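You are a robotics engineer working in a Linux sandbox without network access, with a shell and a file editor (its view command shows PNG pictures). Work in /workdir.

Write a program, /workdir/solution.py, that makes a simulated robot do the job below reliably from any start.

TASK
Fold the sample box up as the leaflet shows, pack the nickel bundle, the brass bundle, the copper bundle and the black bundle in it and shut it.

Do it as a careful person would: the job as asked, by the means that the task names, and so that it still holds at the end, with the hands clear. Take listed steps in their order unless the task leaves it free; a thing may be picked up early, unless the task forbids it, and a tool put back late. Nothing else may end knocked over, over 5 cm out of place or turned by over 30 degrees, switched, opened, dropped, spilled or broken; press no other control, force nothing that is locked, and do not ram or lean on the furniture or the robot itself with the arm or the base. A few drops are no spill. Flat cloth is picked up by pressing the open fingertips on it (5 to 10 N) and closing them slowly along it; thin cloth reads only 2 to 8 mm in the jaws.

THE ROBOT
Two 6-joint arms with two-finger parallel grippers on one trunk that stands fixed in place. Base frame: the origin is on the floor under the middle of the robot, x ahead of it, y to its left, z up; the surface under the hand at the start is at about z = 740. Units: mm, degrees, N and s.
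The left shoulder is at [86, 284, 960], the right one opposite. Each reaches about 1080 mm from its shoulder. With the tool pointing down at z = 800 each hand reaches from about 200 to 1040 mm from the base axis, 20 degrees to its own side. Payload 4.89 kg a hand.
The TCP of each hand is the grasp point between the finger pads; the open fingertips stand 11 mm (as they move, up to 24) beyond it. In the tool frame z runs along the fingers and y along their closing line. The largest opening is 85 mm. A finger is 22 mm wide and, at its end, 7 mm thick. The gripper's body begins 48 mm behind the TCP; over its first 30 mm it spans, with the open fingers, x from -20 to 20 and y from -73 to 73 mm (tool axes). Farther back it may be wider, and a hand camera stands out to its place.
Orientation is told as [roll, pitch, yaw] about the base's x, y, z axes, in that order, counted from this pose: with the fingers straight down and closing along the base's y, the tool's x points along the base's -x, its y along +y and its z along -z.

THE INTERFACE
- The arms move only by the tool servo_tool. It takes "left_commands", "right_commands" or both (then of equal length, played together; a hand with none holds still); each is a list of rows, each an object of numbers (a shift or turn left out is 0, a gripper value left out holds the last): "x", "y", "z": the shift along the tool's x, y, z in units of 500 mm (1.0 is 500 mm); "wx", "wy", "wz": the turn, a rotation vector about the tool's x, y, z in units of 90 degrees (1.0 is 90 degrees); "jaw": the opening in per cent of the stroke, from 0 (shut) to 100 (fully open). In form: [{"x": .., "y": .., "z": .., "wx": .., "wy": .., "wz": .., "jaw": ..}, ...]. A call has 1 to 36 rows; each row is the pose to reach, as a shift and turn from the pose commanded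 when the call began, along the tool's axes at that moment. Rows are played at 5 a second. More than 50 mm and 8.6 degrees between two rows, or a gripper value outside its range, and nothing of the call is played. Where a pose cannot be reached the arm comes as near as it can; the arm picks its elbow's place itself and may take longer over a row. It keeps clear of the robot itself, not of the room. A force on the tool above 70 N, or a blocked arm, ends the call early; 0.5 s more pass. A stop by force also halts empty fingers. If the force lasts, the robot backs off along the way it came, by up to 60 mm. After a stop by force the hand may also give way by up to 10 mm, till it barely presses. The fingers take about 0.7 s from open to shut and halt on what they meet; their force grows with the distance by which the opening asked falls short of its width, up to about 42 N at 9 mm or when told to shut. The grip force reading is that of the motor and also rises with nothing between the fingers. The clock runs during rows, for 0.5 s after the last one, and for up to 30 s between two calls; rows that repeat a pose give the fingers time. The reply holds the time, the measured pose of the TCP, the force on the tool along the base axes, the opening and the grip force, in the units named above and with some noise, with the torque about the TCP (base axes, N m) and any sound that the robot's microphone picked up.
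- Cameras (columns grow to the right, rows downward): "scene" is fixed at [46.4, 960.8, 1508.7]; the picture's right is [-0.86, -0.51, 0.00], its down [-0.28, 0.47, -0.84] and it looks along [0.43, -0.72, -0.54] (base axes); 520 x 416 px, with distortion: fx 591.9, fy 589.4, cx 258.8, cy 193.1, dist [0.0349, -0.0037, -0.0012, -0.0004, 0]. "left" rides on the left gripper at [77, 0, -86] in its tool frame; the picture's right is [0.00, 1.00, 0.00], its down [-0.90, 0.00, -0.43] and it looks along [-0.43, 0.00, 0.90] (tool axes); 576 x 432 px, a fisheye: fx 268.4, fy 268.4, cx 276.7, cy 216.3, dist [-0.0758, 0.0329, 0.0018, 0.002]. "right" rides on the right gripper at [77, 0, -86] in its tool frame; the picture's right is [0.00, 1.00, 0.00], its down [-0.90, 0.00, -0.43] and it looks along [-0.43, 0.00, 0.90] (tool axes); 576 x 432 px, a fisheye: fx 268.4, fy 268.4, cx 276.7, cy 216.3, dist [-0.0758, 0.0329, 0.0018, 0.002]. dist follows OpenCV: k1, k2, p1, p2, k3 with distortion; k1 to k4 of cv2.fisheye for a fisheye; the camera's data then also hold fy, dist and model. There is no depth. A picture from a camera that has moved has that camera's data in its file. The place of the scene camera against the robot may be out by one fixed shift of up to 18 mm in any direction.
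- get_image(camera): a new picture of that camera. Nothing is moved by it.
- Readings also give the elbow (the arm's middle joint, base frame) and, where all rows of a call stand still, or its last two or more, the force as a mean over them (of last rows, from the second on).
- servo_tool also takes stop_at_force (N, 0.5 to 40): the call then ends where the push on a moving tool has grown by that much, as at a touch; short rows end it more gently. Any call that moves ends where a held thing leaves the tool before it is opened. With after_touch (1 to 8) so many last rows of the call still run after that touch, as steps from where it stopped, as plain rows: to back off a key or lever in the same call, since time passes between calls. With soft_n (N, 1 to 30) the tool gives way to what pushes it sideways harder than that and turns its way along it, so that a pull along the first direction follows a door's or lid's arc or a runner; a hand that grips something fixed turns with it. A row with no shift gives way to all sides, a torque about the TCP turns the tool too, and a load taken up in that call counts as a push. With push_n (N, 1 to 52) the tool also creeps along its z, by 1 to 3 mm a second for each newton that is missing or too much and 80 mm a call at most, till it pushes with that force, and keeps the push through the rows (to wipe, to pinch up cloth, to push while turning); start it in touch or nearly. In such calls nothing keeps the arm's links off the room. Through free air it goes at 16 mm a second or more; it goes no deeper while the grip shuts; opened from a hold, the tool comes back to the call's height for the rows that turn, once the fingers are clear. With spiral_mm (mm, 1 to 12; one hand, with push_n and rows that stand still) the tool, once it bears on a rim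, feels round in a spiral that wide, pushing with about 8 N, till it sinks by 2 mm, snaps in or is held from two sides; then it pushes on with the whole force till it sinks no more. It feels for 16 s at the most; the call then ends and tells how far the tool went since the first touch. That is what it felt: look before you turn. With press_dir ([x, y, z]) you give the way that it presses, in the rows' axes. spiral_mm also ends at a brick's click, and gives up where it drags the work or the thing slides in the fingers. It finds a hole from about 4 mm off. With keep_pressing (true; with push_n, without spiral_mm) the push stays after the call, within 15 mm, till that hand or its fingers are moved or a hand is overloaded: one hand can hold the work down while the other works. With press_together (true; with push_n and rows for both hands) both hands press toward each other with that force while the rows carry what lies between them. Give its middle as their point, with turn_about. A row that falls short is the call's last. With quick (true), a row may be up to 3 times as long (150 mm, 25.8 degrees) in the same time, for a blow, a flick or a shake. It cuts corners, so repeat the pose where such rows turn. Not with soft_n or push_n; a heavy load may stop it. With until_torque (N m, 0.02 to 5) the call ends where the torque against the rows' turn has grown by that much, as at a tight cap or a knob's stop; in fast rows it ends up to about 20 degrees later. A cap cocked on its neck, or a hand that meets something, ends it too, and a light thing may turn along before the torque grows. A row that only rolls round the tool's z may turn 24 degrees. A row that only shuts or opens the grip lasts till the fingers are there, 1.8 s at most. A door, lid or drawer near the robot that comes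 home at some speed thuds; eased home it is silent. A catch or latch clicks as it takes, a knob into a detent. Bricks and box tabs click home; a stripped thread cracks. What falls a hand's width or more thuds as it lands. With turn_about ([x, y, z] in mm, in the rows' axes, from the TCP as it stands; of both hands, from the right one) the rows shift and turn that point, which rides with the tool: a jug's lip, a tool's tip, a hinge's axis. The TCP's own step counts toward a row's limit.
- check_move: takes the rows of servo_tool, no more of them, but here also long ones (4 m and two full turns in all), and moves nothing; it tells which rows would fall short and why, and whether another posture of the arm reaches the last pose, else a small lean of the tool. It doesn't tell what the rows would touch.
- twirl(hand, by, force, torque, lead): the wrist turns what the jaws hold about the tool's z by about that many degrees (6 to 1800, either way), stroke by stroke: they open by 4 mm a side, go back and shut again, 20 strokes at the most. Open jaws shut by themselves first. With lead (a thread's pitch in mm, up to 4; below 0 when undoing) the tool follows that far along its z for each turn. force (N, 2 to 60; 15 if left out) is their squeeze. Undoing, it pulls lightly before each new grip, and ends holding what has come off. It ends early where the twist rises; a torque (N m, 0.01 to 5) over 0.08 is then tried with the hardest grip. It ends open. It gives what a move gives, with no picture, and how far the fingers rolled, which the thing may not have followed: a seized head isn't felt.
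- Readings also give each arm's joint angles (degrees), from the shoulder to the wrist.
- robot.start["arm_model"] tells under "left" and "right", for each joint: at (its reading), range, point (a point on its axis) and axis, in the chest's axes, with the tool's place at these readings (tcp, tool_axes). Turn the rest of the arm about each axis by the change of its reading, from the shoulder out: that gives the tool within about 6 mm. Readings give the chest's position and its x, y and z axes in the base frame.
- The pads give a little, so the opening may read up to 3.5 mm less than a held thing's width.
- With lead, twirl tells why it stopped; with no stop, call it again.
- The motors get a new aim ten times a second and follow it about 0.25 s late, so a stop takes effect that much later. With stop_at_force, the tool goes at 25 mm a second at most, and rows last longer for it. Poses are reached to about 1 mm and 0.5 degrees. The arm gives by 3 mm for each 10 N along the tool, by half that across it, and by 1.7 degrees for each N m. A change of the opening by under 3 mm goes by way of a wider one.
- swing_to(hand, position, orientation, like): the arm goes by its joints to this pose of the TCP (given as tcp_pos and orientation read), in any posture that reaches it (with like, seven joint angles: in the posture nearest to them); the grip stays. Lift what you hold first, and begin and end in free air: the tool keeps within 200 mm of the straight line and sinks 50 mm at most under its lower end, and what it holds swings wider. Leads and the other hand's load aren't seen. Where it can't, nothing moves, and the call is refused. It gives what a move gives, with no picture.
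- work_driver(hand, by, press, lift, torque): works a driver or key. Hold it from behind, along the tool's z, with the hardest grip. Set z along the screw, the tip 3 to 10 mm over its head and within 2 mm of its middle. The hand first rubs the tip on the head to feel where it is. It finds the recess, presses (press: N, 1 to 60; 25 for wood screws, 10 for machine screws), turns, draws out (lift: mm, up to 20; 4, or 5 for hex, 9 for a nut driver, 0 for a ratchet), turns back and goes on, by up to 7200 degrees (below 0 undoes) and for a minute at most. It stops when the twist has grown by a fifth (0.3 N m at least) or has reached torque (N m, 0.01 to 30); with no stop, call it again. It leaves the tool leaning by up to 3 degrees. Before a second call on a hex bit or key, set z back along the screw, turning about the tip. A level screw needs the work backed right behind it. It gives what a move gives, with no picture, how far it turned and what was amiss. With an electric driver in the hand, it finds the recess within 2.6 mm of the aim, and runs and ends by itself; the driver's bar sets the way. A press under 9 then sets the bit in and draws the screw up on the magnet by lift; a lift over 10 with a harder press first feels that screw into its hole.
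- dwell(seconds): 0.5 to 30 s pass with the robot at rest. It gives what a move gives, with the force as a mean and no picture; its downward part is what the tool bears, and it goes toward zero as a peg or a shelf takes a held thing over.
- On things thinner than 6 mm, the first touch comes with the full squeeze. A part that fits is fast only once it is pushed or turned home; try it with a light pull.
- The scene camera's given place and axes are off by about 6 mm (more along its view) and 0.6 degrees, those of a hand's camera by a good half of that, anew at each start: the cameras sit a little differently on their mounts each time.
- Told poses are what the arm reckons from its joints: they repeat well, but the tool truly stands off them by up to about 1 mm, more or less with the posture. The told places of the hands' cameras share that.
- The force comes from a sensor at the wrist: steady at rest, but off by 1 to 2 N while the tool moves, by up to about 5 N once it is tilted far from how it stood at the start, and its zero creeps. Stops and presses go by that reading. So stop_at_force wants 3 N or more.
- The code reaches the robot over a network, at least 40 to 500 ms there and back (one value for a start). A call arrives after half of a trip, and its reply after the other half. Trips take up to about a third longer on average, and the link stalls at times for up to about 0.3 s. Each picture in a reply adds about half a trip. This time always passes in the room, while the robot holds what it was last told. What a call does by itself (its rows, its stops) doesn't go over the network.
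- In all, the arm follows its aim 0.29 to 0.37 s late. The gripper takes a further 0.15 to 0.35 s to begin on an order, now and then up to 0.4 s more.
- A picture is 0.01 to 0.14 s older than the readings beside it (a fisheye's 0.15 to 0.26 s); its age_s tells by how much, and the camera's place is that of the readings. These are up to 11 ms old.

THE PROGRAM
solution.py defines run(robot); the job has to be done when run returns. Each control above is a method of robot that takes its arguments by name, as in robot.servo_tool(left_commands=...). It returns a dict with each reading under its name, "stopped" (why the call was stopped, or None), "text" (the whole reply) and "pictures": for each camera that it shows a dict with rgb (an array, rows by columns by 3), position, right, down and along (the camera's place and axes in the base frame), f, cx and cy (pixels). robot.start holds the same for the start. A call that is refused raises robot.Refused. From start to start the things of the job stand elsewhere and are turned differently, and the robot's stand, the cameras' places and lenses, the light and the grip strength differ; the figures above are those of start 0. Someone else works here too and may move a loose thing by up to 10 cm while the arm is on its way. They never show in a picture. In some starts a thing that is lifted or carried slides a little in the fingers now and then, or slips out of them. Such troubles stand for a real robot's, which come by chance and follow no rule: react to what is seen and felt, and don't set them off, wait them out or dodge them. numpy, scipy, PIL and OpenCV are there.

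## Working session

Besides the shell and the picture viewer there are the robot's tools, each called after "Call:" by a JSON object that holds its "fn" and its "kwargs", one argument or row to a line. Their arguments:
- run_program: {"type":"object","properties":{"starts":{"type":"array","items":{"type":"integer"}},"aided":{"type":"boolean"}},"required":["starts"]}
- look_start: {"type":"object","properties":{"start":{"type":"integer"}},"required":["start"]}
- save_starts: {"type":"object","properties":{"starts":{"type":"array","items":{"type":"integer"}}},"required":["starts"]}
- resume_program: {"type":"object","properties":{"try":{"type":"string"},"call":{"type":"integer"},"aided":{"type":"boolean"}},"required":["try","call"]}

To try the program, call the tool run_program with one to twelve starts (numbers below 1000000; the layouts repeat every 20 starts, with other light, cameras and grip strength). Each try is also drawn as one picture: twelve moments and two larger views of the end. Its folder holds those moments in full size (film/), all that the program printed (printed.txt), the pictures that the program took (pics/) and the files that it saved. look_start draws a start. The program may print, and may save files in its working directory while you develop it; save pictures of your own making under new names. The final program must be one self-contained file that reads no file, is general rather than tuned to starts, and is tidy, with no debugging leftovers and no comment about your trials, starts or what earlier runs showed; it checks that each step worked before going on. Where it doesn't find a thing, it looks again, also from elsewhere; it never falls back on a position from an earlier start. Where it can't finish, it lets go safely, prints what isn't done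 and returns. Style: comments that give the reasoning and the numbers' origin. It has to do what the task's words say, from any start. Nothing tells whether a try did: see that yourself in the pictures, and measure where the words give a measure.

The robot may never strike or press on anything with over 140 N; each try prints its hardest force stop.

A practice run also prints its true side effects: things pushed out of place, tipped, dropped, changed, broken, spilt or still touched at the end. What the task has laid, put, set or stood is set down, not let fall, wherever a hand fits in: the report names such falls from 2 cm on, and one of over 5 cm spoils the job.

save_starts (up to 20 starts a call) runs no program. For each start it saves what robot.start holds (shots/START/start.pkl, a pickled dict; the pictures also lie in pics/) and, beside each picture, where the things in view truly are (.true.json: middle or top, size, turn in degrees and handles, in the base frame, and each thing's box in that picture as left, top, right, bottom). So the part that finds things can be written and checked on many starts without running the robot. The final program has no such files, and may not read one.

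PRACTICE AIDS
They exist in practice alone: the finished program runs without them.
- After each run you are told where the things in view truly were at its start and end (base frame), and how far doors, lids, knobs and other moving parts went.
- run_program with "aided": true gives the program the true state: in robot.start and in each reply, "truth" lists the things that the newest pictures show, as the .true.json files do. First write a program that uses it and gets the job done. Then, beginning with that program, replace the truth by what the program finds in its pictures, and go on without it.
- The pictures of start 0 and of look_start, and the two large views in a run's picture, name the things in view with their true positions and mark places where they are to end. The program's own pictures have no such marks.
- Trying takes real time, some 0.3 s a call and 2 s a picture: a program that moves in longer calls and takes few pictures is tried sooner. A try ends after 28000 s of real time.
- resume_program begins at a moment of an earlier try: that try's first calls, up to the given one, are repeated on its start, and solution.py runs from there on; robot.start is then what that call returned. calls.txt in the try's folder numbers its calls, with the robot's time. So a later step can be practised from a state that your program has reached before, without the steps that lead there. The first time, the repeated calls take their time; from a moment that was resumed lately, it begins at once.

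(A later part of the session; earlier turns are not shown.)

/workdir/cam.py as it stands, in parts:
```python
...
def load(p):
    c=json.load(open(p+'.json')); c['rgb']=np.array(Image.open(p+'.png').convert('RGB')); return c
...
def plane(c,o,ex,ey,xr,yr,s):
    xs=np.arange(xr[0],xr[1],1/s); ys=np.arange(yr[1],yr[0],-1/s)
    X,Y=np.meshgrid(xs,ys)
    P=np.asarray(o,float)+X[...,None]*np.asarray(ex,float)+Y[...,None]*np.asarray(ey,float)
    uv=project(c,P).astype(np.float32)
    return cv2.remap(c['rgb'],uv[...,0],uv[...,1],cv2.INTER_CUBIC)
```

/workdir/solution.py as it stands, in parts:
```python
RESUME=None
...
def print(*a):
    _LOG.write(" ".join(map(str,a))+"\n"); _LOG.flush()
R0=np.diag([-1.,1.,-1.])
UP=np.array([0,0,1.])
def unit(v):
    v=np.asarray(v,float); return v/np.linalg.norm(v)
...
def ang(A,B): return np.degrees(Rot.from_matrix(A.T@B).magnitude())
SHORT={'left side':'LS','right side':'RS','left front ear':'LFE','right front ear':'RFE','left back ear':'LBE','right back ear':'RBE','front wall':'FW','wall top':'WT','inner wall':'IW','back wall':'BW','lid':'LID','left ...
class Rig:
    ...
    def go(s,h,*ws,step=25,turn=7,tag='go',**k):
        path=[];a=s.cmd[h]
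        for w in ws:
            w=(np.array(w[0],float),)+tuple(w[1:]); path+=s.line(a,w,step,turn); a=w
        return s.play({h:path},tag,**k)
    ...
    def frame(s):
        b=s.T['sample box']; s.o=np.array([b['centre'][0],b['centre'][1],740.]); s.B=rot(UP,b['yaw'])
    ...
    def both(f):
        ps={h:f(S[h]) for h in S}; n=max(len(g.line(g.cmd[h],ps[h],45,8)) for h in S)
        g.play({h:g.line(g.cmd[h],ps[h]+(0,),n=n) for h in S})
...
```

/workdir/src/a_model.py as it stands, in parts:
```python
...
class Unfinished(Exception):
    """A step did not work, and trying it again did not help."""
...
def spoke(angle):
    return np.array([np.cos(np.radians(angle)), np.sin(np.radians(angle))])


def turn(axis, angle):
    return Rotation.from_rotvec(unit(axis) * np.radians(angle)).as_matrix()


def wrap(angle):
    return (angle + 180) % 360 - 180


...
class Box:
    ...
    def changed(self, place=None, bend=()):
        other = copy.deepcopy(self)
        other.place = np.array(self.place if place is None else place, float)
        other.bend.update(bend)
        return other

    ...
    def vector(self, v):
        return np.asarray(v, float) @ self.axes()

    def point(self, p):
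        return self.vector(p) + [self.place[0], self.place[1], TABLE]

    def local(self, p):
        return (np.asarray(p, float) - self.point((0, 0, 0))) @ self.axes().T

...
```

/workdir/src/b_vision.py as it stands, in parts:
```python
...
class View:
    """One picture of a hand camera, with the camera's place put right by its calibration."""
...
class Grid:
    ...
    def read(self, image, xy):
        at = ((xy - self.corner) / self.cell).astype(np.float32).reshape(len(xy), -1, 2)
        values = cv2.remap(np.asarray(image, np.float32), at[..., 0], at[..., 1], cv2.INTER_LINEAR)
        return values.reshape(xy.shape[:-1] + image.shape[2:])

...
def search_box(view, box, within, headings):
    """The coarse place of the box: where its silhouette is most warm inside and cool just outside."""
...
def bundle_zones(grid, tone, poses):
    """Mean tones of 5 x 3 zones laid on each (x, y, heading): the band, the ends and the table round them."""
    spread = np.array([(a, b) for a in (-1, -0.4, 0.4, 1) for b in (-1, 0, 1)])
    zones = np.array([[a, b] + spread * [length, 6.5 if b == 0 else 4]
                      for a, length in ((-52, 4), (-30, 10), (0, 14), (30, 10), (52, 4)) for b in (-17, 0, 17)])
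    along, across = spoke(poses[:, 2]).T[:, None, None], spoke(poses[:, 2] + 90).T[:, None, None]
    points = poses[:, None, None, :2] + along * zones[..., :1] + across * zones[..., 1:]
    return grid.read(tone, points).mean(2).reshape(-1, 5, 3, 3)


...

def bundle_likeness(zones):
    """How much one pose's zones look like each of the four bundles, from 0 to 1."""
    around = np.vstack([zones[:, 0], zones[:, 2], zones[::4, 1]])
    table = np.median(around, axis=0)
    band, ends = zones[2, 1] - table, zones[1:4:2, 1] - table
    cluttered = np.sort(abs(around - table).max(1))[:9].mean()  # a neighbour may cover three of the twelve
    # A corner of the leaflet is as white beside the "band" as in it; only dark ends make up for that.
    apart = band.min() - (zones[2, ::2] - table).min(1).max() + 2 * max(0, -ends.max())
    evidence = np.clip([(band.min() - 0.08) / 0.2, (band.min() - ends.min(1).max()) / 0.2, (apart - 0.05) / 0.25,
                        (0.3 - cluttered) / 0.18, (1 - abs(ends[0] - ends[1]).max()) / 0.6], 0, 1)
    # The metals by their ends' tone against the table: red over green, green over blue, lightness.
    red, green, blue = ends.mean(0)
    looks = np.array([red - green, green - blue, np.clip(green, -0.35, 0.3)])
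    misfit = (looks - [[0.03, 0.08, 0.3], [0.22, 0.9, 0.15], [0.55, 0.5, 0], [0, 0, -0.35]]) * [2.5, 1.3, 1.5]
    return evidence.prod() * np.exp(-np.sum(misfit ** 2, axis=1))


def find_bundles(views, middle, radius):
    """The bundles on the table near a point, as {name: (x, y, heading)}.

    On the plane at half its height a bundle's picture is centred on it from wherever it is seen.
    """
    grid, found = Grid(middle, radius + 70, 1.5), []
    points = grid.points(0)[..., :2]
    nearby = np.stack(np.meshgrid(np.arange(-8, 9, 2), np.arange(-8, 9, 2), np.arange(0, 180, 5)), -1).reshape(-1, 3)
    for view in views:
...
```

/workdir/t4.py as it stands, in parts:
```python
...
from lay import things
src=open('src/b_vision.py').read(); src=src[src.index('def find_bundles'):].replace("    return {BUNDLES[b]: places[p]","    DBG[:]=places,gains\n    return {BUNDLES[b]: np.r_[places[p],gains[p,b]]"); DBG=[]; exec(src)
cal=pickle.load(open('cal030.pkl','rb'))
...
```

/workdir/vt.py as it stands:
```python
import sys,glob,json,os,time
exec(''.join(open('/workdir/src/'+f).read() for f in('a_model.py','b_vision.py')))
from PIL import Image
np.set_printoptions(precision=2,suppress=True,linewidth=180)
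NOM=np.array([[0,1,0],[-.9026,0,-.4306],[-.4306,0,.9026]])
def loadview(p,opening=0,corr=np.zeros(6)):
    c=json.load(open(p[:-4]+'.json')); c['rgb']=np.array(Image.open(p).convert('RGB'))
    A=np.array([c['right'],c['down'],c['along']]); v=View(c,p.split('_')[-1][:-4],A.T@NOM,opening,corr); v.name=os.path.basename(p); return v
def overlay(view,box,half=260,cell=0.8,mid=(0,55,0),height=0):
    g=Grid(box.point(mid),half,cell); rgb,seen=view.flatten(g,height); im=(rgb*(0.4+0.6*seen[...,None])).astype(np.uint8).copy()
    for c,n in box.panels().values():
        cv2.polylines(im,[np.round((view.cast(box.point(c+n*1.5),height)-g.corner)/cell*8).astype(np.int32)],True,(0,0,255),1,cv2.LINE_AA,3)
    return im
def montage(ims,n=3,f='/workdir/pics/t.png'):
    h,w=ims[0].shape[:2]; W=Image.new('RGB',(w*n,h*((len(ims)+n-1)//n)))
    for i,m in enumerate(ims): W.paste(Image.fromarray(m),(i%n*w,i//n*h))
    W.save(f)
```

View /workdir/pics/t.png

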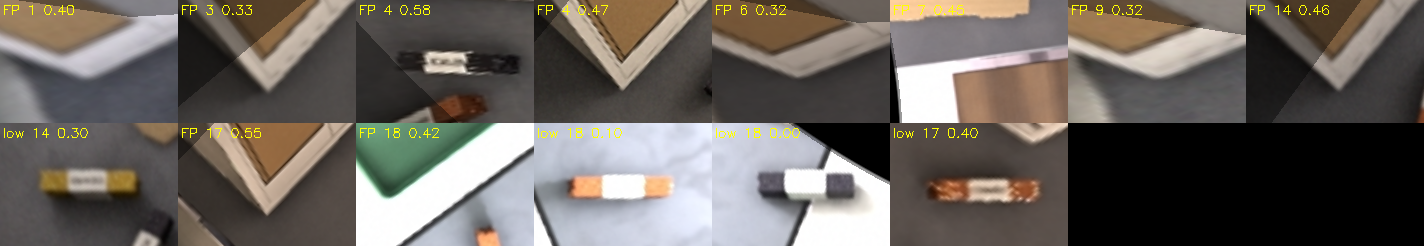

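```bash
cd /workdir/src; python - <<'E'
s=open('b_vision.py').read()
s=s.replace("((-52, 4), (-30, 10), (0, 14), (30, 10), (52, 4))","((-51, 4), (-33, 8), (0, 15), (33, 8), (51, 4))")
a=s.index('def bundle_likeness'); b=s.index('def find_bundles')
s=s[:a]+'''def bundle_likeness(zones):
    """How much one pose's zones look like each of the four bundles, from 0 to 1."""
    around = np.vstack([zones[:, 0], zones[:, 2], zones[::4, 1]])
    unlike = np.sort(abs(around - around[:, None]).max(-1), axis=1)
    commonest = unlike[:, :6].sum(1).argmin()
    table = around[commonest]
    band, ends = zones[2, 1] - table, zones[1:4:2, 1] - table
    # A corner of the leaflet is as white beside the "band" as in it; only dark ends make up for that.
    apart = band.min() - (zones[2, ::2] - table).min(1).max() + 2 * max(0, -ends.max())
    evidence = np.clip([(band.min() - 0.08) / 0.2,                  # the band is lighter than the table
                        (band.min() - ends.min(1).max()) / 0.2,     # and than the ends
                        (apart - 0.05) / 0.25,
                        (abs(ends).max(1).min() - 0.08) / 0.15,     # both ends differ from the table
                        (1 - abs(ends[0] - ends[1]).max()) / 0.6], 0, 1)  # but not from each other
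    # Plain table has to lie round it: in 9 of the 12 zones for grey nickel, in fewer for the striking metals.
    alone = np.clip([(0.35 - unlike[commonest, :count].mean()) / 0.2 for count in (9, 7, 7, 6)], 0, 1)
    # The metals by their ends' tone against the table: red over green, green over blue, lightness.
    red, green, blue = ends.mean(0)
    looks = np.array([red - green, green - blue, np.clip(green, -0.35, 0.3)])
    misfit = (looks - [[0.03, 0.08, 0.3], [0.2, 0.85, 0.15], [0.52, 0.45, 0], [0, 0, -0.35]]) * [2.5, 1.3, 1.5]
    return evidence.prod() * alone * np.exp(-np.sum(misfit ** 2, axis=1))


'''+s[b:]
open('b_vision.py','w').write(s)
E
cd /workdir; python t4.py | grep -E "MISS|fp 0.[2-9]|[0-9]{3} "
```

```text
13  ni  -3 -11  -2 0.58| br   2   1   6 0.81| co  -1   3  -4 0.81| bl   0   2   0 0.93| fp 0.48 2.5s
0  ni   2  -7   0 0.74| br   7  -6  -1 0.57| co  -6   3   6 0.63| bl   2  -1  -2 0.88| fp 0.37 2.4s
0  ni -305 -11  25 0.26| br -               | co   1  -2   2 0.76| bl   2  -0   0 0.96| fp 0.29 0.2s
17  ni  -3  -2   1 0.91| br  -1   1   2 0.90| co   2   0   0 0.86| bl  -1  -2   1 0.93| fp 0.53 2.3s
0  ni  -4   0   0 0.77| br  -5  -2   3 0.92| co -10   0   1 0.43| bl   5  -1  -4 0.88| fp 0.29 1.4s
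1  ni -107 424 -60 0.43| br  -5  -1   0 0.84| co   2   6  -1 0.60| bl  -3  -5   7 0.89| fp 0.43 2.0s
3  ni   0 -10   0 0.92| br   1   3  -2 0.90| co   1  -7  -1 0.92| bl  -5   2   2 0.99| fp 0.53 1.7s
4  ni  -9   2   1 0.87| br -11  -6   0 0.70| co   1   0   1 0.87| bl   0   1   1 0.80| fp 0.65 1.8s
6  ni  -4   1  -1 0.91| br  -1   7  -1 0.86| co  -0   1   3 0.84| bl   2  -5   0 0.98| fp 0.46 1.5s
7  ni -138 -241 -80 0.51| br  -2   1   0 0.74| co   3  -1   0 0.91| bl  -1  -3  -2 0.90| fp 0.51 1.3s
8  ni  -4   2  -1 0.95| br  -4  -0   0 0.86| co  -2   4   0 0.88| bl  -3  -3   0 0.99| fp 0.46 1.6s
9  ni   6   2   0 0.92| br  -0   1   1 0.81| co   1  -1   2 0.84| bl  -0   0   1 0.96| fp 0.34 1.5s
10  ni  -2   5   1 0.72| br   6   4   1 0.83| co   1  -5   0 0.88| bl   4  -2   0 0.92| fp 0.38 1.5s
13  ni MISSED          | br  -4   0   1 0.63| co  -2   2  -1 0.79| bl   1  -0   0 0.96| fp 0.03 1.5s
14  ni   7  -7   0 0.87| br   1  -1   4 0.64| co  -2  -3   0 0.90| bl   2  -2   5 0.90| fp 0.49 1.7s
15  ni   1   2   0 0.96| br   3  -1   0 0.89| co  -4   3   1 0.73| bl   0  -2  -1 0.96| fp 0.24 1.5s
16  ni  -2  -4   3 0.88| br  -0  -4   0 0.77| co   2   1   0 0.79| bl  -1  -2   0 0.93| fp 0.59 2.1s
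17  ni   9   4   0 0.73| br  -1   3   2 0.84| co  -4  -5  -1 0.90| bl   1  -6   1 0.87| fp 0.51 1.7s
18  ni  -1  -6   0 0.74| br   0   3   0 0.89| co  -2   1   0 0.65| bl   5   1   0 0.36| fp 0.32 1.6s
```

```bash
cd /workdir/src; python - <<'E'
s=open('b_vision.py').read()
s=s.replace('''    # The metals by their ends' tone''','''    alone[0] *= np.clip((zones[1:4:2, 1:2, 0] - zones[1:4:2, ::2, 0]).min() / 0.2, 0, 1)  # lighter than all four flanks
    # The metals by their ends' tone''')
open('b_vision.py','w').write(s)
E
cd /workdir; python t4.py | grep -E "MISS|fp 0.[2-9]|[0-9]{3} |ni.{13}0.[0-5]"
```

```text
13  ni  -3 -11  -2 0.58| br   2   1   6 0.81| co  -1   3  -4 0.81| bl   0   2   0 0.93| fp 0.33 2.4s
0  ni   2  -7   0 0.74| br   7  -6  -1 0.57| co  -6   3   6 0.63| bl   2  -1  -2 0.88| fp 0.37 2.3s
0  ni   0  -3   0 0.45| br -               | co -               | bl -               | fp 0.00 0.1s
0  ni -               | br -428 -153  41 0.16| co   1  -2   2 0.76| bl   2  -0   0 0.96| fp 0.29 0.2s
17  ni  -3  -2   1 0.91| br  -1   1   2 0.90| co   2   0   0 0.86| bl  -1  -2   1 0.93| fp 0.53 2.2s
0  ni  -4   0   0 0.77| br  -5  -2   3 0.92| co -10   0   1 0.43| bl   5  -1  -4 0.88| fp 0.20 1.4s
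1  ni -               | br  -5  -1   0 0.84| co   2   6  -1 0.60| bl  -3  -5   7 0.89| fp 0.23 1.9s
3  ni   0 -10   0 0.92| br   1   3  -2 0.90| co   1  -7  -1 0.92| bl  -5   2   2 0.99| fp 0.27 1.6s
4  ni  -9   2   1 0.87| br -11  -6   0 0.70| co   1   0   1 0.87| bl   0   1   1 0.80| fp 0.65 1.7s
6  ni  -4   1  -1 0.91| br  -1   7  -1 0.86| co  -0   1   3 0.84| bl   2  -5   0 0.98| fp 0.35 1.4s
7  ni MISSED          | br  -2   1   0 0.74| co   3  -1   0 0.91| bl  -1  -3  -2 0.90| fp 0.24 1.2s
8  ni  -4   2  -1 0.95| br  -4  -0   0 0.86| co  -2   4   0 0.88| bl  -3  -3   0 0.99| fp 0.25 1.5s
10  ni  -2   5   1 0.72| br   6   4   1 0.83| co   1  -5   0 0.88| bl   4  -2   0 0.92| fp 0.22 1.3s
13  ni MISSED          | br  -4   0   1 0.63| co  -2   2  -1 0.79| bl   1  -0   0 0.96| fp 0.03 1.4s
14  ni   7  -7   0 0.87| br   1  -1   4 0.64| co  -2  -3   0 0.90| bl   2  -2   5 0.90| fp 0.49 1.7s
15  ni   1   2   0 0.96| br   3  -1   0 0.89| co  -4   3   1 0.73| bl   0  -2  -1 0.96| fp 0.20 1.5s
16  ni  -2  -4   3 0.88| br  -0  -4   0 0.77| co   2   1   0 0.79| bl  -1  -2   0 0.93| fp 0.59 1.9s
17  ni   9   4   0 0.73| br  -1   3   2 0.84| co  -4  -5  -1 0.90| bl   1  -6   1 0.87| fp 0.37 1.6s
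18  ni  -1  -6   0 0.74| br   0   3   0 0.89| co  -2   1   0 0.65| bl   5   1   0 0.36| fp 0.32 1.6s
```

```bash
cd /workdir/src; cat > c_rig.py <<'E'
# ---------------------------------------------------------------------------------------------------
# Moving. A pose is (TCP, tool axes as columns, opening in mm or None to leave the fingers as they are).
# ---------------------------------------------------------------------------------------------------
STROKE = 85.0
STIFFNESS = 2.8                 # N for each mm by which an arm is held off its aim
LEVEL = np.diag([-1.0, 1.0, -1.0])  # the tool's axes at orientation [0, 0, 0]


class Hitch(Exception):
    """Something is not as this try at a step expects: look again and start the step anew."""


def tool(fingers, camera):
    """Tool axes from the way the fingers point and the side that the camera is on."""
    z = unit(fingers)
    x = unit(np.asarray(camera, float) - z * (z @ np.asarray(camera, float)))
    return np.column_stack([x, np.cross(z, x), z])


def tip_pose(tip, axes, opening=0.0):
    """The pose that puts the middle between the fingertips here.

    The fingers swing on 57.5 mm links, so the tips stand 23.5 mm beyond the TCP shut and 11 mm open.
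    """
    reach = SHUT - 57.2 + np.sqrt(57.5 ** 2 - (opening / 2 - 5.5) ** 2)
    return np.asarray(tip, float) - axes[:, 2] * reach, axes, opening


def camera_pose(eye, camera, tilt):
    """The pose that puts the camera here, on that side of the hand, with the fingers tilted toward it."""
    axes = tool(-UP + np.tan(np.radians(tilt)) * unit(camera), camera)
    return np.asarray(eye, float) - axes @ LENS, axes, 0.0


def shifted(pose, by):
    return (pose[0] + by, *pose[1:])


def line(start, end, step):
    """Rows from one pose to the next, `step` mm and at most 8 degrees apart."""
    twist = Rotation.from_matrix(start[1].T @ end[1]).as_rotvec()
    count = int(max(np.linalg.norm(end[0] - start[0]) / step, np.degrees(np.linalg.norm(twist)) / 8)) + 1
    return [(start[0] + (end[0] - start[0]) * t, start[1] @ Rotation.from_rotvec(twist * t).as_matrix(), end[2])
            for t in np.arange(1, count + 1) / count]


def from_shoulder(hand, point):
    """A point as (ahead, inward) from the upright axis that the arm stands on, at x = 60, y = +-420."""
    return np.stack([point[..., 0] - 60, 420 - SIDE[hand] * point[..., 1]], -1)


def tilt_and_heading(hand, pose):
    """Split the tool's axes into a tilt and a heading that the last joint reaches without wrapping round.

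    That joint reads the arm's pan plus the heading; the wrist lies 242 mm behind the TCP and 130 mm
    inward of the arm's plane.
    """
    fingers = pose[1][:, 2]
    tilt = np.cross(-UP, fingers) / np.sinc(np.arccos(min(1.0, -fingers[2])) / np.pi)
    level = Rotation.from_rotvec(-tilt).as_matrix() @ pose[1] @ LEVEL
    ahead, inward = from_shoulder(hand, pose[0] - 242 * fingers)
    pan = SIDE[hand] * np.degrees(np.arctan2(inward, ahead) - np.arcsin(130 / max(np.hypot(ahead, inward), 200)))
    return tilt, wrap(np.degrees(np.arctan2(level[1, 0], level[0, 0])) + pan) - pan


class Rig:
    """The robot, driven by poses in the base frame."""

    def __init__(self, robot):
        self.robot, self.reading, self.clicks = robot, robot.start, 0
        self.aim = {hand: self.pose(hand) for hand in SIDE}
        self.corrections = {hand: np.zeros(6) for hand in SIDE}

    def call(self, control, **arguments):
        self.reading = getattr(self.robot, control)(**arguments)
        self.clicks += sum(text.count("click") for text in self.reading["text"].split("\n") if text.startswith("heard"))

    def pose(self, hand):
        axes = Rotation.from_euler("xyz", self.reading[hand + "_orientation"], degrees=True).as_matrix() @ LEVEL
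        return np.array(self.reading[hand + "_tcp_pos"], float), axes, None

    def tip(self, hand):
        position, axes, _ = self.pose(hand)
        return position - tip_pose((0, 0, 0), axes, self.opening(hand))[0]

    def force(self, hand):
        return np.array(self.reading[hand + "_contact_force"], float)

    def opening(self, hand):
        return float(np.clip(self.reading[hand + "_opening"], 0, STROKE))

    def row(self, hand, pose):
        position, axes, _ = self.aim[hand]
        shift = axes.T @ (pose[0] - position) / 500
        twist = Rotation.from_matrix(axes.T @ pose[1]).as_rotvec() / (np.pi / 2)
        row = dict(zip(("x", "y", "z", "wx", "wy", "wz"), map(float, (*shift, *twist))))
        if pose[2] is not None:
            row["jaw"] = float(np.clip(pose[2] / STROKE * 100, 0, 100))
        return row

    def play(self, paths, carrying=False, **options):
        """Play rows for one hand or both. Returns True if they ended at a touch that was asked for."""
        while True:
            count = max(map(len, paths.values()))
            if count == 0:
                return False
            paths = {hand: path + path[-1:] * (count - len(path)) for hand, path in paths.items()}
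            self.call("servo_tool", **options, **{hand + "_commands": [self.row(hand, pose) for pose in path[:36]]
                                                  for hand, path in paths.items()})
            why = self.reading["stopped"]
            for hand, path in paths.items():
                self.aim[hand] = self.pose(hand) if why else (*path[:36][-1][:2], None)
            if not why:
                paths = {hand: path[36:] for hand, path in paths.items()}
            elif "left the tool" in why and not carrying:
                # Open fingers that stop pressing on card are taken for a lost load: go on from that row.
                row = min(int(re.search(r"row (\d+)", why).group(1)), count) - 1
                paths = {hand: line(self.aim[hand], path[row], 10) + path[row + 1:] for hand, path in paths.items()}
            elif "stop_at_force" in options and "left the tool" not in why:
                return True
            else:
                raise Hitch(why)

    def move(self, hand, *poses, step=25, **options):
        rows, last = [], self.aim[hand]
        for pose in poses:
            rows += line(last, pose, step)
            last = pose
        return self.play({hand: rows}, **options)

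    def grip(self, hand, opening):
        self.play({hand: [(*self.aim[hand][:2], opening)]})

    def wait(self, seconds):
        self.call("dwell", seconds=seconds)

    def route(self, hand, goal, height, detour):
        """Rows through free air: up till the tips are `height` over the table, across, and down to the goal.

        The way across bulges by `detour` toward the arm's own side, to pass the other hand.
        """
        def raised(pose):
            return shifted(pose, UP * max(0.0, TABLE + height - (pose[0] + SHUT * pose[1][:, 2])[2]))

        start, end = raised(self.aim[hand]), raised(goal)
        (tilt, heading), (end_tilt, end_heading) = tilt_and_heading(hand, start), tilt_and_heading(hand, end)
        degrees = np.hypot(end_heading - heading, np.degrees(np.linalg.norm(end_tilt - tilt)))
        count = int(max((np.linalg.norm(end[0] - start[0]) + 2 * detour) / 44, degrees / 7.8)) + 1
        stops = [start] + [
            (start[0] + (end[0] - start[0]) * t + [0, SIDE[hand] * detour * np.sin(np.pi * t), 0],
             Rotation.from_rotvec(tilt + (end_tilt - tilt) * t).as_matrix()
             @ turn(UP, heading + (end_heading - heading) * t) @ LEVEL, goal[2])
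            for t in np.arange(1, count + 1) / count] + [goal]
        rows, last = [], self.aim[hand]
        for pose in stops:
            if not rows or pose is not goal or np.any(goal[0] != end[0]):
                rows += line(last, pose, 48)
            last = pose
        return rows

    def travel(self, goals, height=110, detour=0, **options):
        """Take hands through free air to their goals."""
        self.play({hand: self.route(hand, goal, height, detour) for hand, goal in goals.items()}, **options)
        for hand in goals:
            # A touch or a press leaves the arm's own aim slightly off ours; in free air the reading tells it.
            if np.linalg.norm(self.pose(hand)[0] - self.aim[hand][0]) > 1.3:
                self.aim[hand] = self.pose(hand)

    def look(self, hand):
        picture = self.robot.get_image(camera=hand)["pictures"][hand]
        return View(picture, hand, self.pose(hand)[1], self.opening(hand), self.corrections[hand])


E
cat > d_plan.py <<'E'
# ---------------------------------------------------------------------------------------------------
# Choosing where the blank should lie
# ---------------------------------------------------------------------------------------------------
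def patch(x_from, x_to, y_from, y_to):
    """The rim of a rectangle, as points about 8 mm apart."""
    return rim([(x_from, y_from), (x_to, y_from), (x_to, y_to), (x_from, y_to)])


def rim(outline):
    outline = np.asarray(outline, float)
    return np.vstack([np.linspace(a, b, int(np.linalg.norm(b - a) / 8) + 2)
                      for a, b in zip(outline, np.roll(outline, -1, 0))])


# What the two halves of the folding need, in the box's frame: the patches of table that card or a finger
# covers (a finger takes 29 mm beyond the edge that it lifts), and where each arm's wrist has to go.
TRAY_NEEDS = {"room": np.vstack([patch(-149, -76, -14, 44), patch(-120, 120, -128, 128), patch(-72, 72, -163, -69),
                                 patch(-14, 14, -189, -160)]),
              "front": [(0, -170), (112, -125), (38, -260)], "rear": [(138, 30), (112, 120), (0, 165)]}
LID_NEEDS = {"room": np.vstack([patch(-137, -72, 168, 214), patch(-122, 108, 100, 225), patch(-60, 60, 240, 276),
                                patch(-14, 14, 276, 305), patch(-100, 80, -72, 100)]),
             "front": [(0, -130)], "rear": [(126, 185), (60, 265), (0, 295), (0, 330)]}


def choose_place(box, bundles, needs, hands):
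    """The nearest place at which no bundle is in the fingers' way and both arms reach all that they must."""
    room = np.vstack([need["room"] for need in needs])

    def gap(place):
        spots = box.changed(place).point(np.c_[room, np.zeros(len(room))])[:, :2]
        beyond = np.array([abs((spots - b[:2]) @ np.column_stack([spoke(b[2]), spoke(b[2] + 90)])) - BUNDLE[:2] / 2
                           for b in bundles.values()]).reshape(-1, 2)
        return np.min(np.linalg.norm(np.maximum(beyond, 0), axis=1) + np.minimum(beyond.max(1), 0), initial=99)

    def reach(place):
        # A wrist meets the trunk nearer than x = 180, and its own arm within 265 mm of the arm's axis.
        moved, spare = box.changed(place), []
        for role, hand in hands.items():
            wrists = moved.point([(x, y, 0) for need in needs for x, y in need[role]])
            spare += [wrists[:, 0].min() - 180, np.linalg.norm(from_shoulder(hand, wrists), axis=1).min() - 265]
        return min(spare)

    def cost(move):
        place = box.place + move
        return (np.hypot(*move[:2]) / 12 + abs(move[2]) / 10 + 1.5 * np.any(move)
                + max(0, 16 - gap(place)) ** 2 / 12 + max(0, 22 - reach(place)) ** 2 / 40
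                + max(0, min(4, gap(box.place)) - gap(box.place + move / 2)) ** 2 / 12)

    # The blank may already overhang the table's near edge, so it comes 25 mm nearer at the most.
    moves = np.stack(np.meshgrid([-25, -12, 0, 12, 25, 40, 55], np.arange(-60, 61, 15), np.arange(-28, 29, 4)), -1)
    return box.place + min(moves.reshape(-1, 3), key=cost)


E
cat > e_job.py <<'E'
# ---------------------------------------------------------------------------------------------------
# The job
# ---------------------------------------------------------------------------------------------------
SPRING_BACK = 0.585  # a crease held bent for some seconds comes to rest at this share of that bend
LID_PARTS = ("back wall", "lid", "flap", "near wing", "far wing")
FRONT_PARTS = ("front wall", "wall top", "inner wall")
TRAY = ("near side", "far side", "front wall", "wall top")
LATCHED = {"front wall": 89, "wall top": 80, "inner wall": 100, "near side": 89, "far side": 89}


class Job:
    def __init__(self, robot):
        self.rig = Rig(robot)
        self.box = self.front = self.rear = None
        self.pinned = None      # (hand, Y) while a hand holds the blank down
        self.bundles = {}       # those still on the table
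        self.landmarks = set(PANELS)  # panels whose bend is known well enough to place the box by

    def steps(self):
        """The leaflet's steps with the packing before the last, as (what it does, method, arguments)."""
        return [("find the blank and the bundles", self.survey),
                ("fold the near side up", self.fold_side, "near"),
                ("slide the blank to where there is room", self.make_room, [TRAY_NEEDS, LID_NEEDS]),
                ("fold the far side up", self.fold_side, "far"),
                ("turn the back ears in", self.fold_ears, "back"),
                ("turn the front ears in", self.fold_ears, "front"),
                ("stand the sides upright", self.straighten_sides),
                ("crease the inner wall", self.crease_inner_wall),
                ("raise the front wall", self.raise_front_wall),
                ("roll the front wall over and latch it", self.latch_front_wall),
                ("slide the box to where there is room", self.make_room, [LID_NEEDS]),
                ("fold the near wing in", self.fold_wing, "near"),
                ("fold the far wing in", self.fold_wing, "far"),
                ("crease the flap", self.crease_flap),
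                ("raise the back wall", self.raise_back_wall),
                *((f"pack the {name} bundle", self.pack, name) for name in BUNDLES),
                ("shut the lid", self.shut_lid)]

    def attempt(self, step, *arguments):
        """Do a step; each one starts by looking, so after a hitch it can simply be begun again."""
        for tries_left in (2, 1, 0):
            try:
                return step(*arguments)
            except Hitch as hitch:
                self.withdraw()
                if not tries_left:
                    raise Unfinished(str(hitch)) from hitch

    # ----- poses in the box's frame

    def finger(self, tip, fingers=(0, 0, -1), camera=(1, 0, 0), opening=0.0):
        return tip_pose(self.box.point(tip), tool(self.box.vector(fingers), self.box.vector(camera)), opening)

    def straddle(self, first, second, x=0.0):
        """Open fingers whose tips' inner edges are at two (Y, Z) points, the first nearer the front."""
        first, second = np.asarray(first, float), np.asarray(second, float)
        across = second - first
        return self.finger((x, *(first + second) / 2), (0, across[1], -across[0]), opening=np.linalg.norm(across))

    def outward(self, hand):
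        return 1 if hand == self.rear else -1

    def park(self, *hands, height=200):
        self.rig.travel({hand: (np.array([380, SIDE[hand] * 520, TABLE + 290]), LEVEL, 0.0) for hand in hands}, height)

    # ----- looking

    def overview(self, x=400):
        """Both cameras 510 mm over the table, where each sees all of it."""
        self.rig.travel({hand: camera_pose((x, SIDE[hand] * 200, TABLE + 510), (-1, 0, 0), 0) for hand in SIDE}, 250)
        return [self.rig.look(hand) for hand in SIDE]

    def survey(self):
        """Find the flat blank, and use it to calibrate the hand cameras, whose mounts are some 4 mm out."""
        rig = self.rig
        for x in (400, 460, 340):
            views = self.overview(x)
            places = [search_box(view, Box((420, 0, 90)), 280, range(0, 360, 4)) for view in views]
            box, share = max((fit_box(views, Box(place), corrections=dict(rig.corrections)) for place in places),
                             key=lambda fit: fit[1])
            if share > 0.6:
                break
        else:
            raise Hitch("the blank is not to be seen")
        self.box = box
        self.rear, self.front = ("left", "right") if box.handed < 0 else ("right", "left")
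        self.park(self.front)
        for hand in (self.rear, self.front):
            # Seen with the camera on three sides of the hand, an error of the mount and of the blank part ways.
            for heading in (75, 0, -75):
                camera = np.array([*spoke(180 + SIDE[hand] * heading), 0])
                rig.travel({hand: camera_pose(box.point((0, 55, 300)) - 70 * camera, camera, 20)})
                views.append(rig.look(hand))
            if hand == self.rear:
                self.park(hand)
        self.box, share = fit_box(views, box, corrections=rig.corrections)
        if share < 0.75:
            raise Hitch("the views of the blank do not agree")
        self.bundles = find_bundles(views[:2], np.array([520, 0]), 380)

    def locate(self, view):
        """Update the box's place from a view, searching round if somebody has moved it. Returns whether found."""
        box, share = fit_box([view], self.box, self.landmarks)
        if share < 0.5:
            place = search_box(view, self.box, 130, self.box.place[2] + np.arange(-44, 45, 4))
            place = search_box(view, self.box.changed(place), 20, place[2] + np.arange(-6, 7, 2))
            box, share = max((box, share), fit_box([view], self.box.changed(place), self.landmarks), key=lambda f: f[1])
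        if share > 0.35:
            self.box = box
        return share > 0.35

    def inspect(self, hand, y, height=110):
        """Look down on the box from over a place on its length, and update where it is."""
        for x, further, z in ((-40, 0, 270), (10, 40, 330)):
            eye = self.box.point((x, y + further * self.outward(hand), z))
            self.rig.travel({hand: camera_pose(eye, self.box.vector((1, 0, 0)), 15)}, height)
            view = self.rig.look(hand)
            if self.locate(view):
                return view
        raise Hitch("the box is not to be seen")

    def measure(self, view, name, low=0, high=112):
        self.box.bend[name] = measure_bend(view, self.box, name, np.arange(low, high + 1, 2))
        return self.box.bend[name]

    # ----- holding the blank down

    def pin(self, hand, y, lean):
        """Press a leaning finger on the blank, then have the other hand look at how it lies.

        The lean keeps the gripper out of the other hand's way. 36 N holds against a 15 N push on an edge.
        """
        other = self.front if hand == self.rear else self.rear
        if self.pinned != (hand, y):
            self.unpin()
            out = self.outward(hand)
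            self.stand_back(other)

            def at(z):
                return self.finger((0, y, z), (0, -out * lean, -1), (0, out, 0))

            place = self.box.place
            self.rig.travel({hand: at(110)})
            self.rig.move(hand, at(60))
            if self.rig.move(hand, at(11), stop_at_force=6):
                self.rig.move(hand, at(110))
                self.inspect(hand, y + 60 * out)
                raise Hitch("the holding finger met something on its way down")
            self.pinned = hand, y
            pose = at(7)
            self.rig.move(hand, pose)
            self.rig.play({hand: [pose] * 6}, push_n=36, keep_pressing=True,
                          press_dir=[float(v) for v in pose[1].T @ -UP])
            self.rig.aim[hand] = self.rig.pose(hand)
            view = self.inspect(other, y - 105 * out)
            if np.linalg.norm((self.box.place - place)[:2]) > 10:
                raise Hitch("the box was moved before it was held")
        return other

    def unpin(self):
        if self.pinned:
            hand, self.pinned = self.pinned[0], None
            self.rig.move(hand, shifted(self.rig.aim[hand], 20 * UP), step=10)
            self.rig.aim[hand] = self.rig.pose(hand)
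            self.rig.move(hand, shifted(self.rig.aim[hand], 100 * UP), step=40)

    def stand_back(self, hand):
        """Get a free hand out of the way, to its own end of the box."""
        out = self.outward(hand)
        if out * self.box.local(self.rig.tip(hand))[1] < 230:
            tip = self.box.point((0, 280 * out, 220))
            tip[0] = max(tip[0], 400)
            self.rig.travel({hand: tip_pose(tip, LEVEL)})

    def withdraw(self):
        """Let go of everything and lift both hands clear."""
        for hand in sorted(SIDE, key=lambda h: bool(self.pinned) and h == self.pinned[0]):
            if self.pinned and hand == self.pinned[0]:
                self.unpin()
            self.rig.aim[hand] = pose = self.rig.pose(hand)
            if self.rig.opening(hand) > 1.5:
                self.rig.grip(hand, min(STROKE, self.rig.opening(hand) + 6))
            self.rig.move(hand, shifted(pose, UP * max(0, TABLE + 200 - self.rig.tip(hand)[2])))

    # ----- folding a panel that lies flat

    def lift_edge(self, hand, edge, out, radius, push, angle):
        """Lift a flat panel's edge by friction, as nothing gets under card that lies on the table.

        The side of the shut fingertips is pressed against the edge and swung up about the crease; a fresh
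        crease takes some 7 N at the edge. Returns how far out from its expected place the edge was met.
        """
        rig = self.rig
        camera = out if out[1] else (1, 0, 0)

        def at(beyond, z):
            return self.finger(edge + out * (beyond + 11) + UP * z, camera=camera)

        def beyond(position):
            return (self.box.local(position) - edge) @ out - 11

        rig.travel({hand: at(7, 110)}, detour=60 if out[0] else 0)
        rig.move(hand, at(7, 28))
        idle, z = rig.force(hand), 0.3  # where the blank overhangs, there is no table to feel
        if rig.move(hand, at(7, -1.5), step=4, stop_at_force=3.5):
            z = self.box.local(rig.tip(hand))[2]
            if z > 2.2:
                raise Hitch("something lies where the finger has to go down")
        depth = -0.7 * push / STIFFNESS
        rig.move(hand, at(7, z), at(depth, z), step=3)
        for _ in range(6):
            felt = (rig.force(hand) - idle) @ self.box.vector(out)
            if felt > push - 1 or depth < -14:
                break
            depth -= (push + 0.5 - felt) / STIFFNESS
            rig.move(hand, at(depth, z), step=2)
        met = beyond(rig.pose(hand)[0])
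        if felt < push / 2 or felt > 2 * push:
            rig.move(hand, at(9, z + 2))
            raise Hitch("the card's edge is not where it was seen")
        swing = radius + depth - met  # a smaller circle than the edge's keeps the push on
        rig.play({hand: [at(met - radius + swing * c, z + swing * s) for c, s in spoke(np.arange(5, angle + 1, 5)).T]})
        return met

    def fold(self, hand, name, along, length, peak, hold, aside=0, lean=0.0, push=14):
        """Bend a panel up to `peak` and hold it there, so that it takes a set.

        Card sticks to the pads, so the fingertip moves along the arc of the place that it touches.
        `aside` and `lean` take the finger toward its own side, away from the holding hand.
        """
        _, hinge, out, _ = PANELS[name]
        out = np.array([*out, 0.0])
        hinge, met = np.array([hinge[0], hinge[1] + along, 0.0]), 0.0
        camera = out if out[1] else (1, 0, 0)

        def at(reach, z, share=1):
            tip = hinge + out * (reach + 11 + met) + [0, aside * share, z]
            return self.finger(tip, (0, -lean * share, -1), camera)

        def on_face(angle, gap=CARD / 2):
            reach, z = (length - 12) * spoke(angle) + gap * spoke(angle - 90)
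            return at(reach, z + CARD / 2)

        if self.box.bend[name] < 18:
            met = self.lift_edge(hand, hinge + out * length, out, length, push, 55)
            rows = line(self.rig.aim[hand], at(length + 9, 0.8 * length, 0), 10)
        else:
            self.rig.travel({hand: at(length + 9, 110)}, detour=60)
            rows = line(self.rig.aim[hand], at(length + 9, 0.8 * length), 25)
        # Let go, the panel stands at about 28 degrees: high enough to be pushed over from outside.
        rows += line(rows[-1], at(length + 5, 5), 10)
        rows += [at(length * c + CARD / 2, max(4, length * s - 11)) for c, s in spoke(np.arange(15, 91, 7.5)).T]
        if peak > 90:
            rows += [on_face(angle) for angle in np.linspace(97, peak, int((peak - 90) / 8) + 1)]
        self.rig.play({hand: rows})
        self.rig.wait(hold)
        rows = [on_face(angle, 4) for angle in np.linspace(peak, 80, int((peak - 80) / 18) + 2)]
        clear = at(length * max(0.3, spoke(peak * SPRING_BACK)[0]) + 6, length - 12)
        rows += line(rows[-1], clear, 15)
        self.rig.play({hand: line(self.rig.aim[hand], rows[0], 15)[:-1] + rows + line(clear, shifted(clear, 80 * UP), 25)})
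        self.box.bend[name] = peak * SPRING_BACK
        self.landmarks.discard(name)

    def crease(self, hand, name, rest, least, look_from, **how):
        """Fold a panel till it stays at about `rest`, and at `least` at the least."""
        peak = rest / SPRING_BACK + 4  # the arm gives by about 4 degrees
        for _ in range(3):
            self.fold(hand, name, peak=min(peak, 178), **how)
            bend = self.measure(self.inspect(hand, look_from), name)
            if bend >= least:
                return
            peak += (rest - bend) / SPRING_BACK if bend > rest / 2 + 5 else 0
        raise Hitch(f"the {name} does not stay folded")

    # ----- the tray

    def fold_side(self, flank):
        self.landmarks -= {f"{flank} front ear", f"{flank} back ear"}
        hand = self.pin(self.front, -25, 0.65)
        self.crease(hand, f"{flank} side", 78, 70, 80, along=0, length=43.5, hold=5, aside=30)

    def make_room(self, needs):
        """Slide the box by its near side to where the bundles and the trunk are out of the fingers' way."""
        hand, rig = self.rear, self.rig
        goal = choose_place(self.box, self.bundles, needs, {"front": self.front, "rear": self.rear})
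        if np.all(goal == self.box.place):
            return
        self.unpin()
        self.stand_back(self.front)
        x = 76.5 + 24 * spoke(self.box.bend["near side"])[0]

        def at(z, opening):
            return self.finger((x, 0, z), camera=(0, 1, 0), opening=opening)

        rig.travel({hand: at(110, 36)})
        rig.move(hand, at(55, 36))
        if rig.move(hand, at(20, 36), stop_at_force=5):
            raise Hitch("the fingers met the side instead of passing it")
        rig.grip(hand, 0)
        self.box.place = goal
        rig.move(hand, at(20, 0), step=5)
        rig.grip(hand, 30)
        rig.move(hand, at(110, 30))
        self.inspect(hand, 60)
        if np.linalg.norm(self.box.place - goal) > 10:
            raise Hitch("the box did not slide as far as it had to")

    def fold_ears(self, end):
        """Swing both ears of one end round by 155 degrees, from which they spring back to square."""
        way = 1 if end == "back" else -1
        hand = self.pin(self.front, -25, 0.65) if end == "back" else self.pin(self.rear, 25, 0.6)
        for flank, sign in FLANKS.items():
            def at(angle, gap=0, z=None):
                # The finger's corner bears on the ear 38 mm from its crease. While the ear still
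                # leans out with its side, the finger leans as well and bears lower.
                normal = spoke(angle)
                x, y = [79.5, 66] + 38 * spoke(angle + 90) + normal * (CARD / 2 + gap) + [np.clip(28 * normal[0], -7, 7), 11]
                lean = max(0, normal[0])
                return self.finger((sign * x, way * y, z or 20 - 10 * lean), (-sign * 0.36 * lean, 0, -1), (0, way, 0))

            if self.box.bend[f"{flank} {end} ear"] < 45:
                self.rig.travel({hand: at(0, 18, 110)}, detour=40)
                self.rig.move(hand, at(0, 18), at(0, 4), *(at(angle) for angle in range(0, 161, 8)))
                self.rig.wait(3)
                self.rig.move(hand, *(at(angle, 3) for angle in range(160, 69, -15)), at(70, 3, 100))
                self.box.bend.update({f"{flank} {end} ear": 88, f"{flank} side": 68})
        view = self.inspect(hand, 80 * way)
        for flank in FLANKS:
            self.measure(view, f"{flank} side", 40)
        for name in (f"{flank} {end} ear" for flank in FLANKS):
            # Turned in, an ear hides in front of other card; all that shows is whether it still sticks out.
            self.box.bend[name] = measure_bend(view, self.box, name, [10, 88, 88])
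        if min(self.box.bend[f"{flank} {end} ear"] for flank in FLANKS) < 45:
            raise Hitch(f"a {end} ear still sticks out")

    def straighten_sides(self):
        """Bending the ears has opened the sides to 68 degrees, which lifts the ears too high for the front wall."""
        hand = self.pin(self.rear, 25, 0.6)
        for flank, sign in FLANKS.items():
            def at(x, z):
                return self.finger((sign * (x + 7), -30, z), camera=(0, -1, 0))

            self.rig.travel({hand: at(108, 110)}, detour=40)
            self.rig.move(hand, at(108, 29), at(92, 29))
            # The finger thickens upward, so with its tip here the side stands at 91 degrees, on its ears.
            self.rig.move(hand, at(79, 29), step=5)
            self.rig.wait(1)
            self.rig.move(hand, at(100, 29), at(100, 110), step=20)
        view = self.inspect(hand, -80)
        if min(self.measure(view, f"{flank} side", 40) for flank in FLANKS) < 72:
            raise Hitch("the sides still lean out")

    def crease_inner_wall(self):
        """Hook the inner wall over while the front wall still lies on the table to bear the push.

        Once the front wall stands, a push on the inner wall would only bend the front wall's crease.
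        """
        hand = self.pin(self.rear, 25, 0.6)
        self.landmarks -= {"wall top", "inner wall"}

        def at(y, z):
            return self.finger((0, y - 11, z), camera=(0, -1, 0))

        self.lift_edge(hand, np.array([0, -160, 0]), np.array([0, -1, 0]), 46, 13, 45)
        # A few mm inside the edge's arc all the way, which keeps the front wall pressed flat.
        arc = ((-138, 33), (-128, 35), (-118, 36), (-108, 35), (-98, 30), (-91, 23), (-87, 15))
        self.rig.move(hand, *(at(y, z) for y, z in arc), step=4)
        self.rig.wait(4)
        self.rig.move(hand, at(-100, 35), at(-135, 45), at(-135, 110), step=12)
        self.box.bend.update({"wall top": 8, "inner wall": 85})
        if self.measure(self.inspect(hand, -80), "inner wall") < 65:
            raise Hitch("the inner wall does not stay folded")

    def raise_front_wall(self):
        hand = self.pin(self.rear, 25, 0.6)
        self.fold(hand, "front wall", 0, 51.5, 90, 4, push=12)
        if self.measure(self.inspect(hand, -80), "front wall", 0, 70) < 35:
            raise Hitch("the front wall does not stay up")

    def latch_front_wall(self):
        """Squeeze the inner wall down over the ears, then press on the wall's top till the tabs click home."""
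        rig, hand, presser = self.rig, self.pin(self.rear, 25, 0.6), self.rear

        def ready(y, z):
            return self.straddle((y, z), (y, z) + 65 * spoke(40), 38)

        rig.travel({hand: ready(-150, 85)})
        rig.move(hand, ready(-94, 18), step=15)
        rig.move(hand, ready(-80, 21), ready(-70, 22), step=4)
        # One fingertip backs the front wall, the other follows the inner wall 30 mm from its crease:
        # how far that wall has dipped below level, where its crease then is, the backing tip's height.
        for dip, y, z, backing in ((5, -68, 51.4, 22), (20, -67.5, 51, 21), (35, -67, 50.5, 20), (50, -66, 50, 19),
                                   (65, -65, 50, 19), (78, -63.5, 49, 19), (90, -62, 48, 18)):
            inner = (y, z) + 30 * spoke(-dip) + CARD / 2 * spoke(90 - dip)
            rig.move(hand, self.straddle((-70.5, backing), inner, 38), step=5)
        rig.grip(hand, 0)
        if not 6 < rig.opening(hand) < 14:  # front wall, ear and inner wall: three layers
            raise Hitch("the inner wall did not come down between the fingers")

        def on_top(z):
            return self.finger((-45, -65, z), (0.3, -0.3, -1), (-1, 0, 0))

        self.unpin()
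        clicks = rig.clicks
        rig.travel({presser: on_top(100)})
        rig.move(presser, on_top(60))
        rig.move(presser, on_top(44), step=3, stop_at_force=5)
        touch = rig.aim[presser]
        rig.move(presser, shifted(touch, -12 * UP), step=2)  # about 30 N
        rig.grip(hand, 7.6)  # slackened, the pinch lets the inner wall slide down
        rig.move(presser, shifted(touch, -16 * UP), step=2)
        rig.grip(hand, 25)
        rig.move(presser, shifted(touch, 30 * UP), shifted(touch, self.box.vector((0, 100, 70))), step=15)
        rig.move(hand, shifted(rig.aim[hand], 90 * UP), step=20)
        self.stand_back(hand)
        self.box.bend.update(LATCHED)
        view = self.inspect(presser, 30)
        if self.measure(view, "front wall", 30, 92) < 78 or rig.clicks == clicks:
            raise Hitch("the tabs did not click into their slots")
        self.box.bend.update(LATCHED)
        self.landmarks |= set(TRAY)

    # ----- the lid

    def fold_wing(self, flank):
        """A wing has to stand a little past square to enter the tray."""
        hand = self.pin(self.front, 155, 0.5)
        self.crease(hand, f"{flank} wing", 95, 88, 230, along=182, length=35.5, hold=5, aside=18, lean=0.25, push=15)

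    def crease_flap(self):
        """The flap is only started: its spring against the front wall is what keeps the lid shut."""
        hand = self.pin(self.front, 155, 0.5)
        self.crease(hand, "flap", 56, 44, 230, along=0, length=36, hold=0.5, push=15)

    def on_lid(self, wall, lid, distance, gap=0):
        """(Y, Z) of a point on the lid's outside, that far from its crease, at these two bends."""
        return ([69, CARD / 2] + 43 * spoke(wall) + distance * spoke(wall + lid)
                + (CARD / 2 + gap) * spoke(wall + lid - 90))

    def raise_back_wall(self):
        """Swing the lid up by a wing till a finger fits under it, then push it upright."""
        rig, hand = self.rig, self.pin(self.front, -10, 0.5)
        self.landmarks -= set(LID_PARTS)
        if self.box.bend["back wall"] < 20:
            rise = spoke(self.box.bend["far wing"])
            up_wing = np.array([-rise[0], 0, rise[1]])
            fingers, spot = -unit(up_wing + [0, 1, 0]), [-72, 188 - 69, 0] + 20 * up_wing

            def on_wing(angle, opening, back=0):
                swing = turn((1, 0, 0), angle)
                tip = [0, 69, CARD / 2] + swing @ (spot - back * fingers)
                return (*self.finger(tip, swing @ fingers, swing @ [0, 1, 0])[:2], opening)

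            rig.travel({hand: on_wing(0, 25, 110)}, 100)
            rig.move(hand, on_wing(0, 25), step=15)
            rig.grip(hand, 0)
            if rig.opening(hand) < 0.8:
                raise Hitch("the fingers missed the wing")
            rig.play({hand: [on_wing(angle, 0) for angle in range(3, 61, 3)]})
            rig.wait(2)
            rig.play({hand: [on_wing(angle, 0) for angle in range(55, 29, -5)]})
            rig.grip(hand, 25)
            rig.move(hand, on_wing(30, 25, 60), shifted(on_wing(30, 0, 60), self.box.vector((0, 120, 20))), step=20)

        def under(wall, lid, distance):
            # The finger leans back by 35 degrees, so that only its tip's edge touches the lid.
            return self.finger((0, *self.on_lid(wall, lid, distance) + 11 * spoke(-35)), (0, *-spoke(55)), (0, *spoke(-35)))

        rig.travel({hand: under(22, 0, 190)}, 0)
        rig.move(hand, under(22, 0, 115))
        rig.move(hand, under(40, 0, 112), under(60, 0, 105), under(80, 0, 100), under(90, 3, 100), under(90, 25, 100), step=10)
        rig.wait(4)
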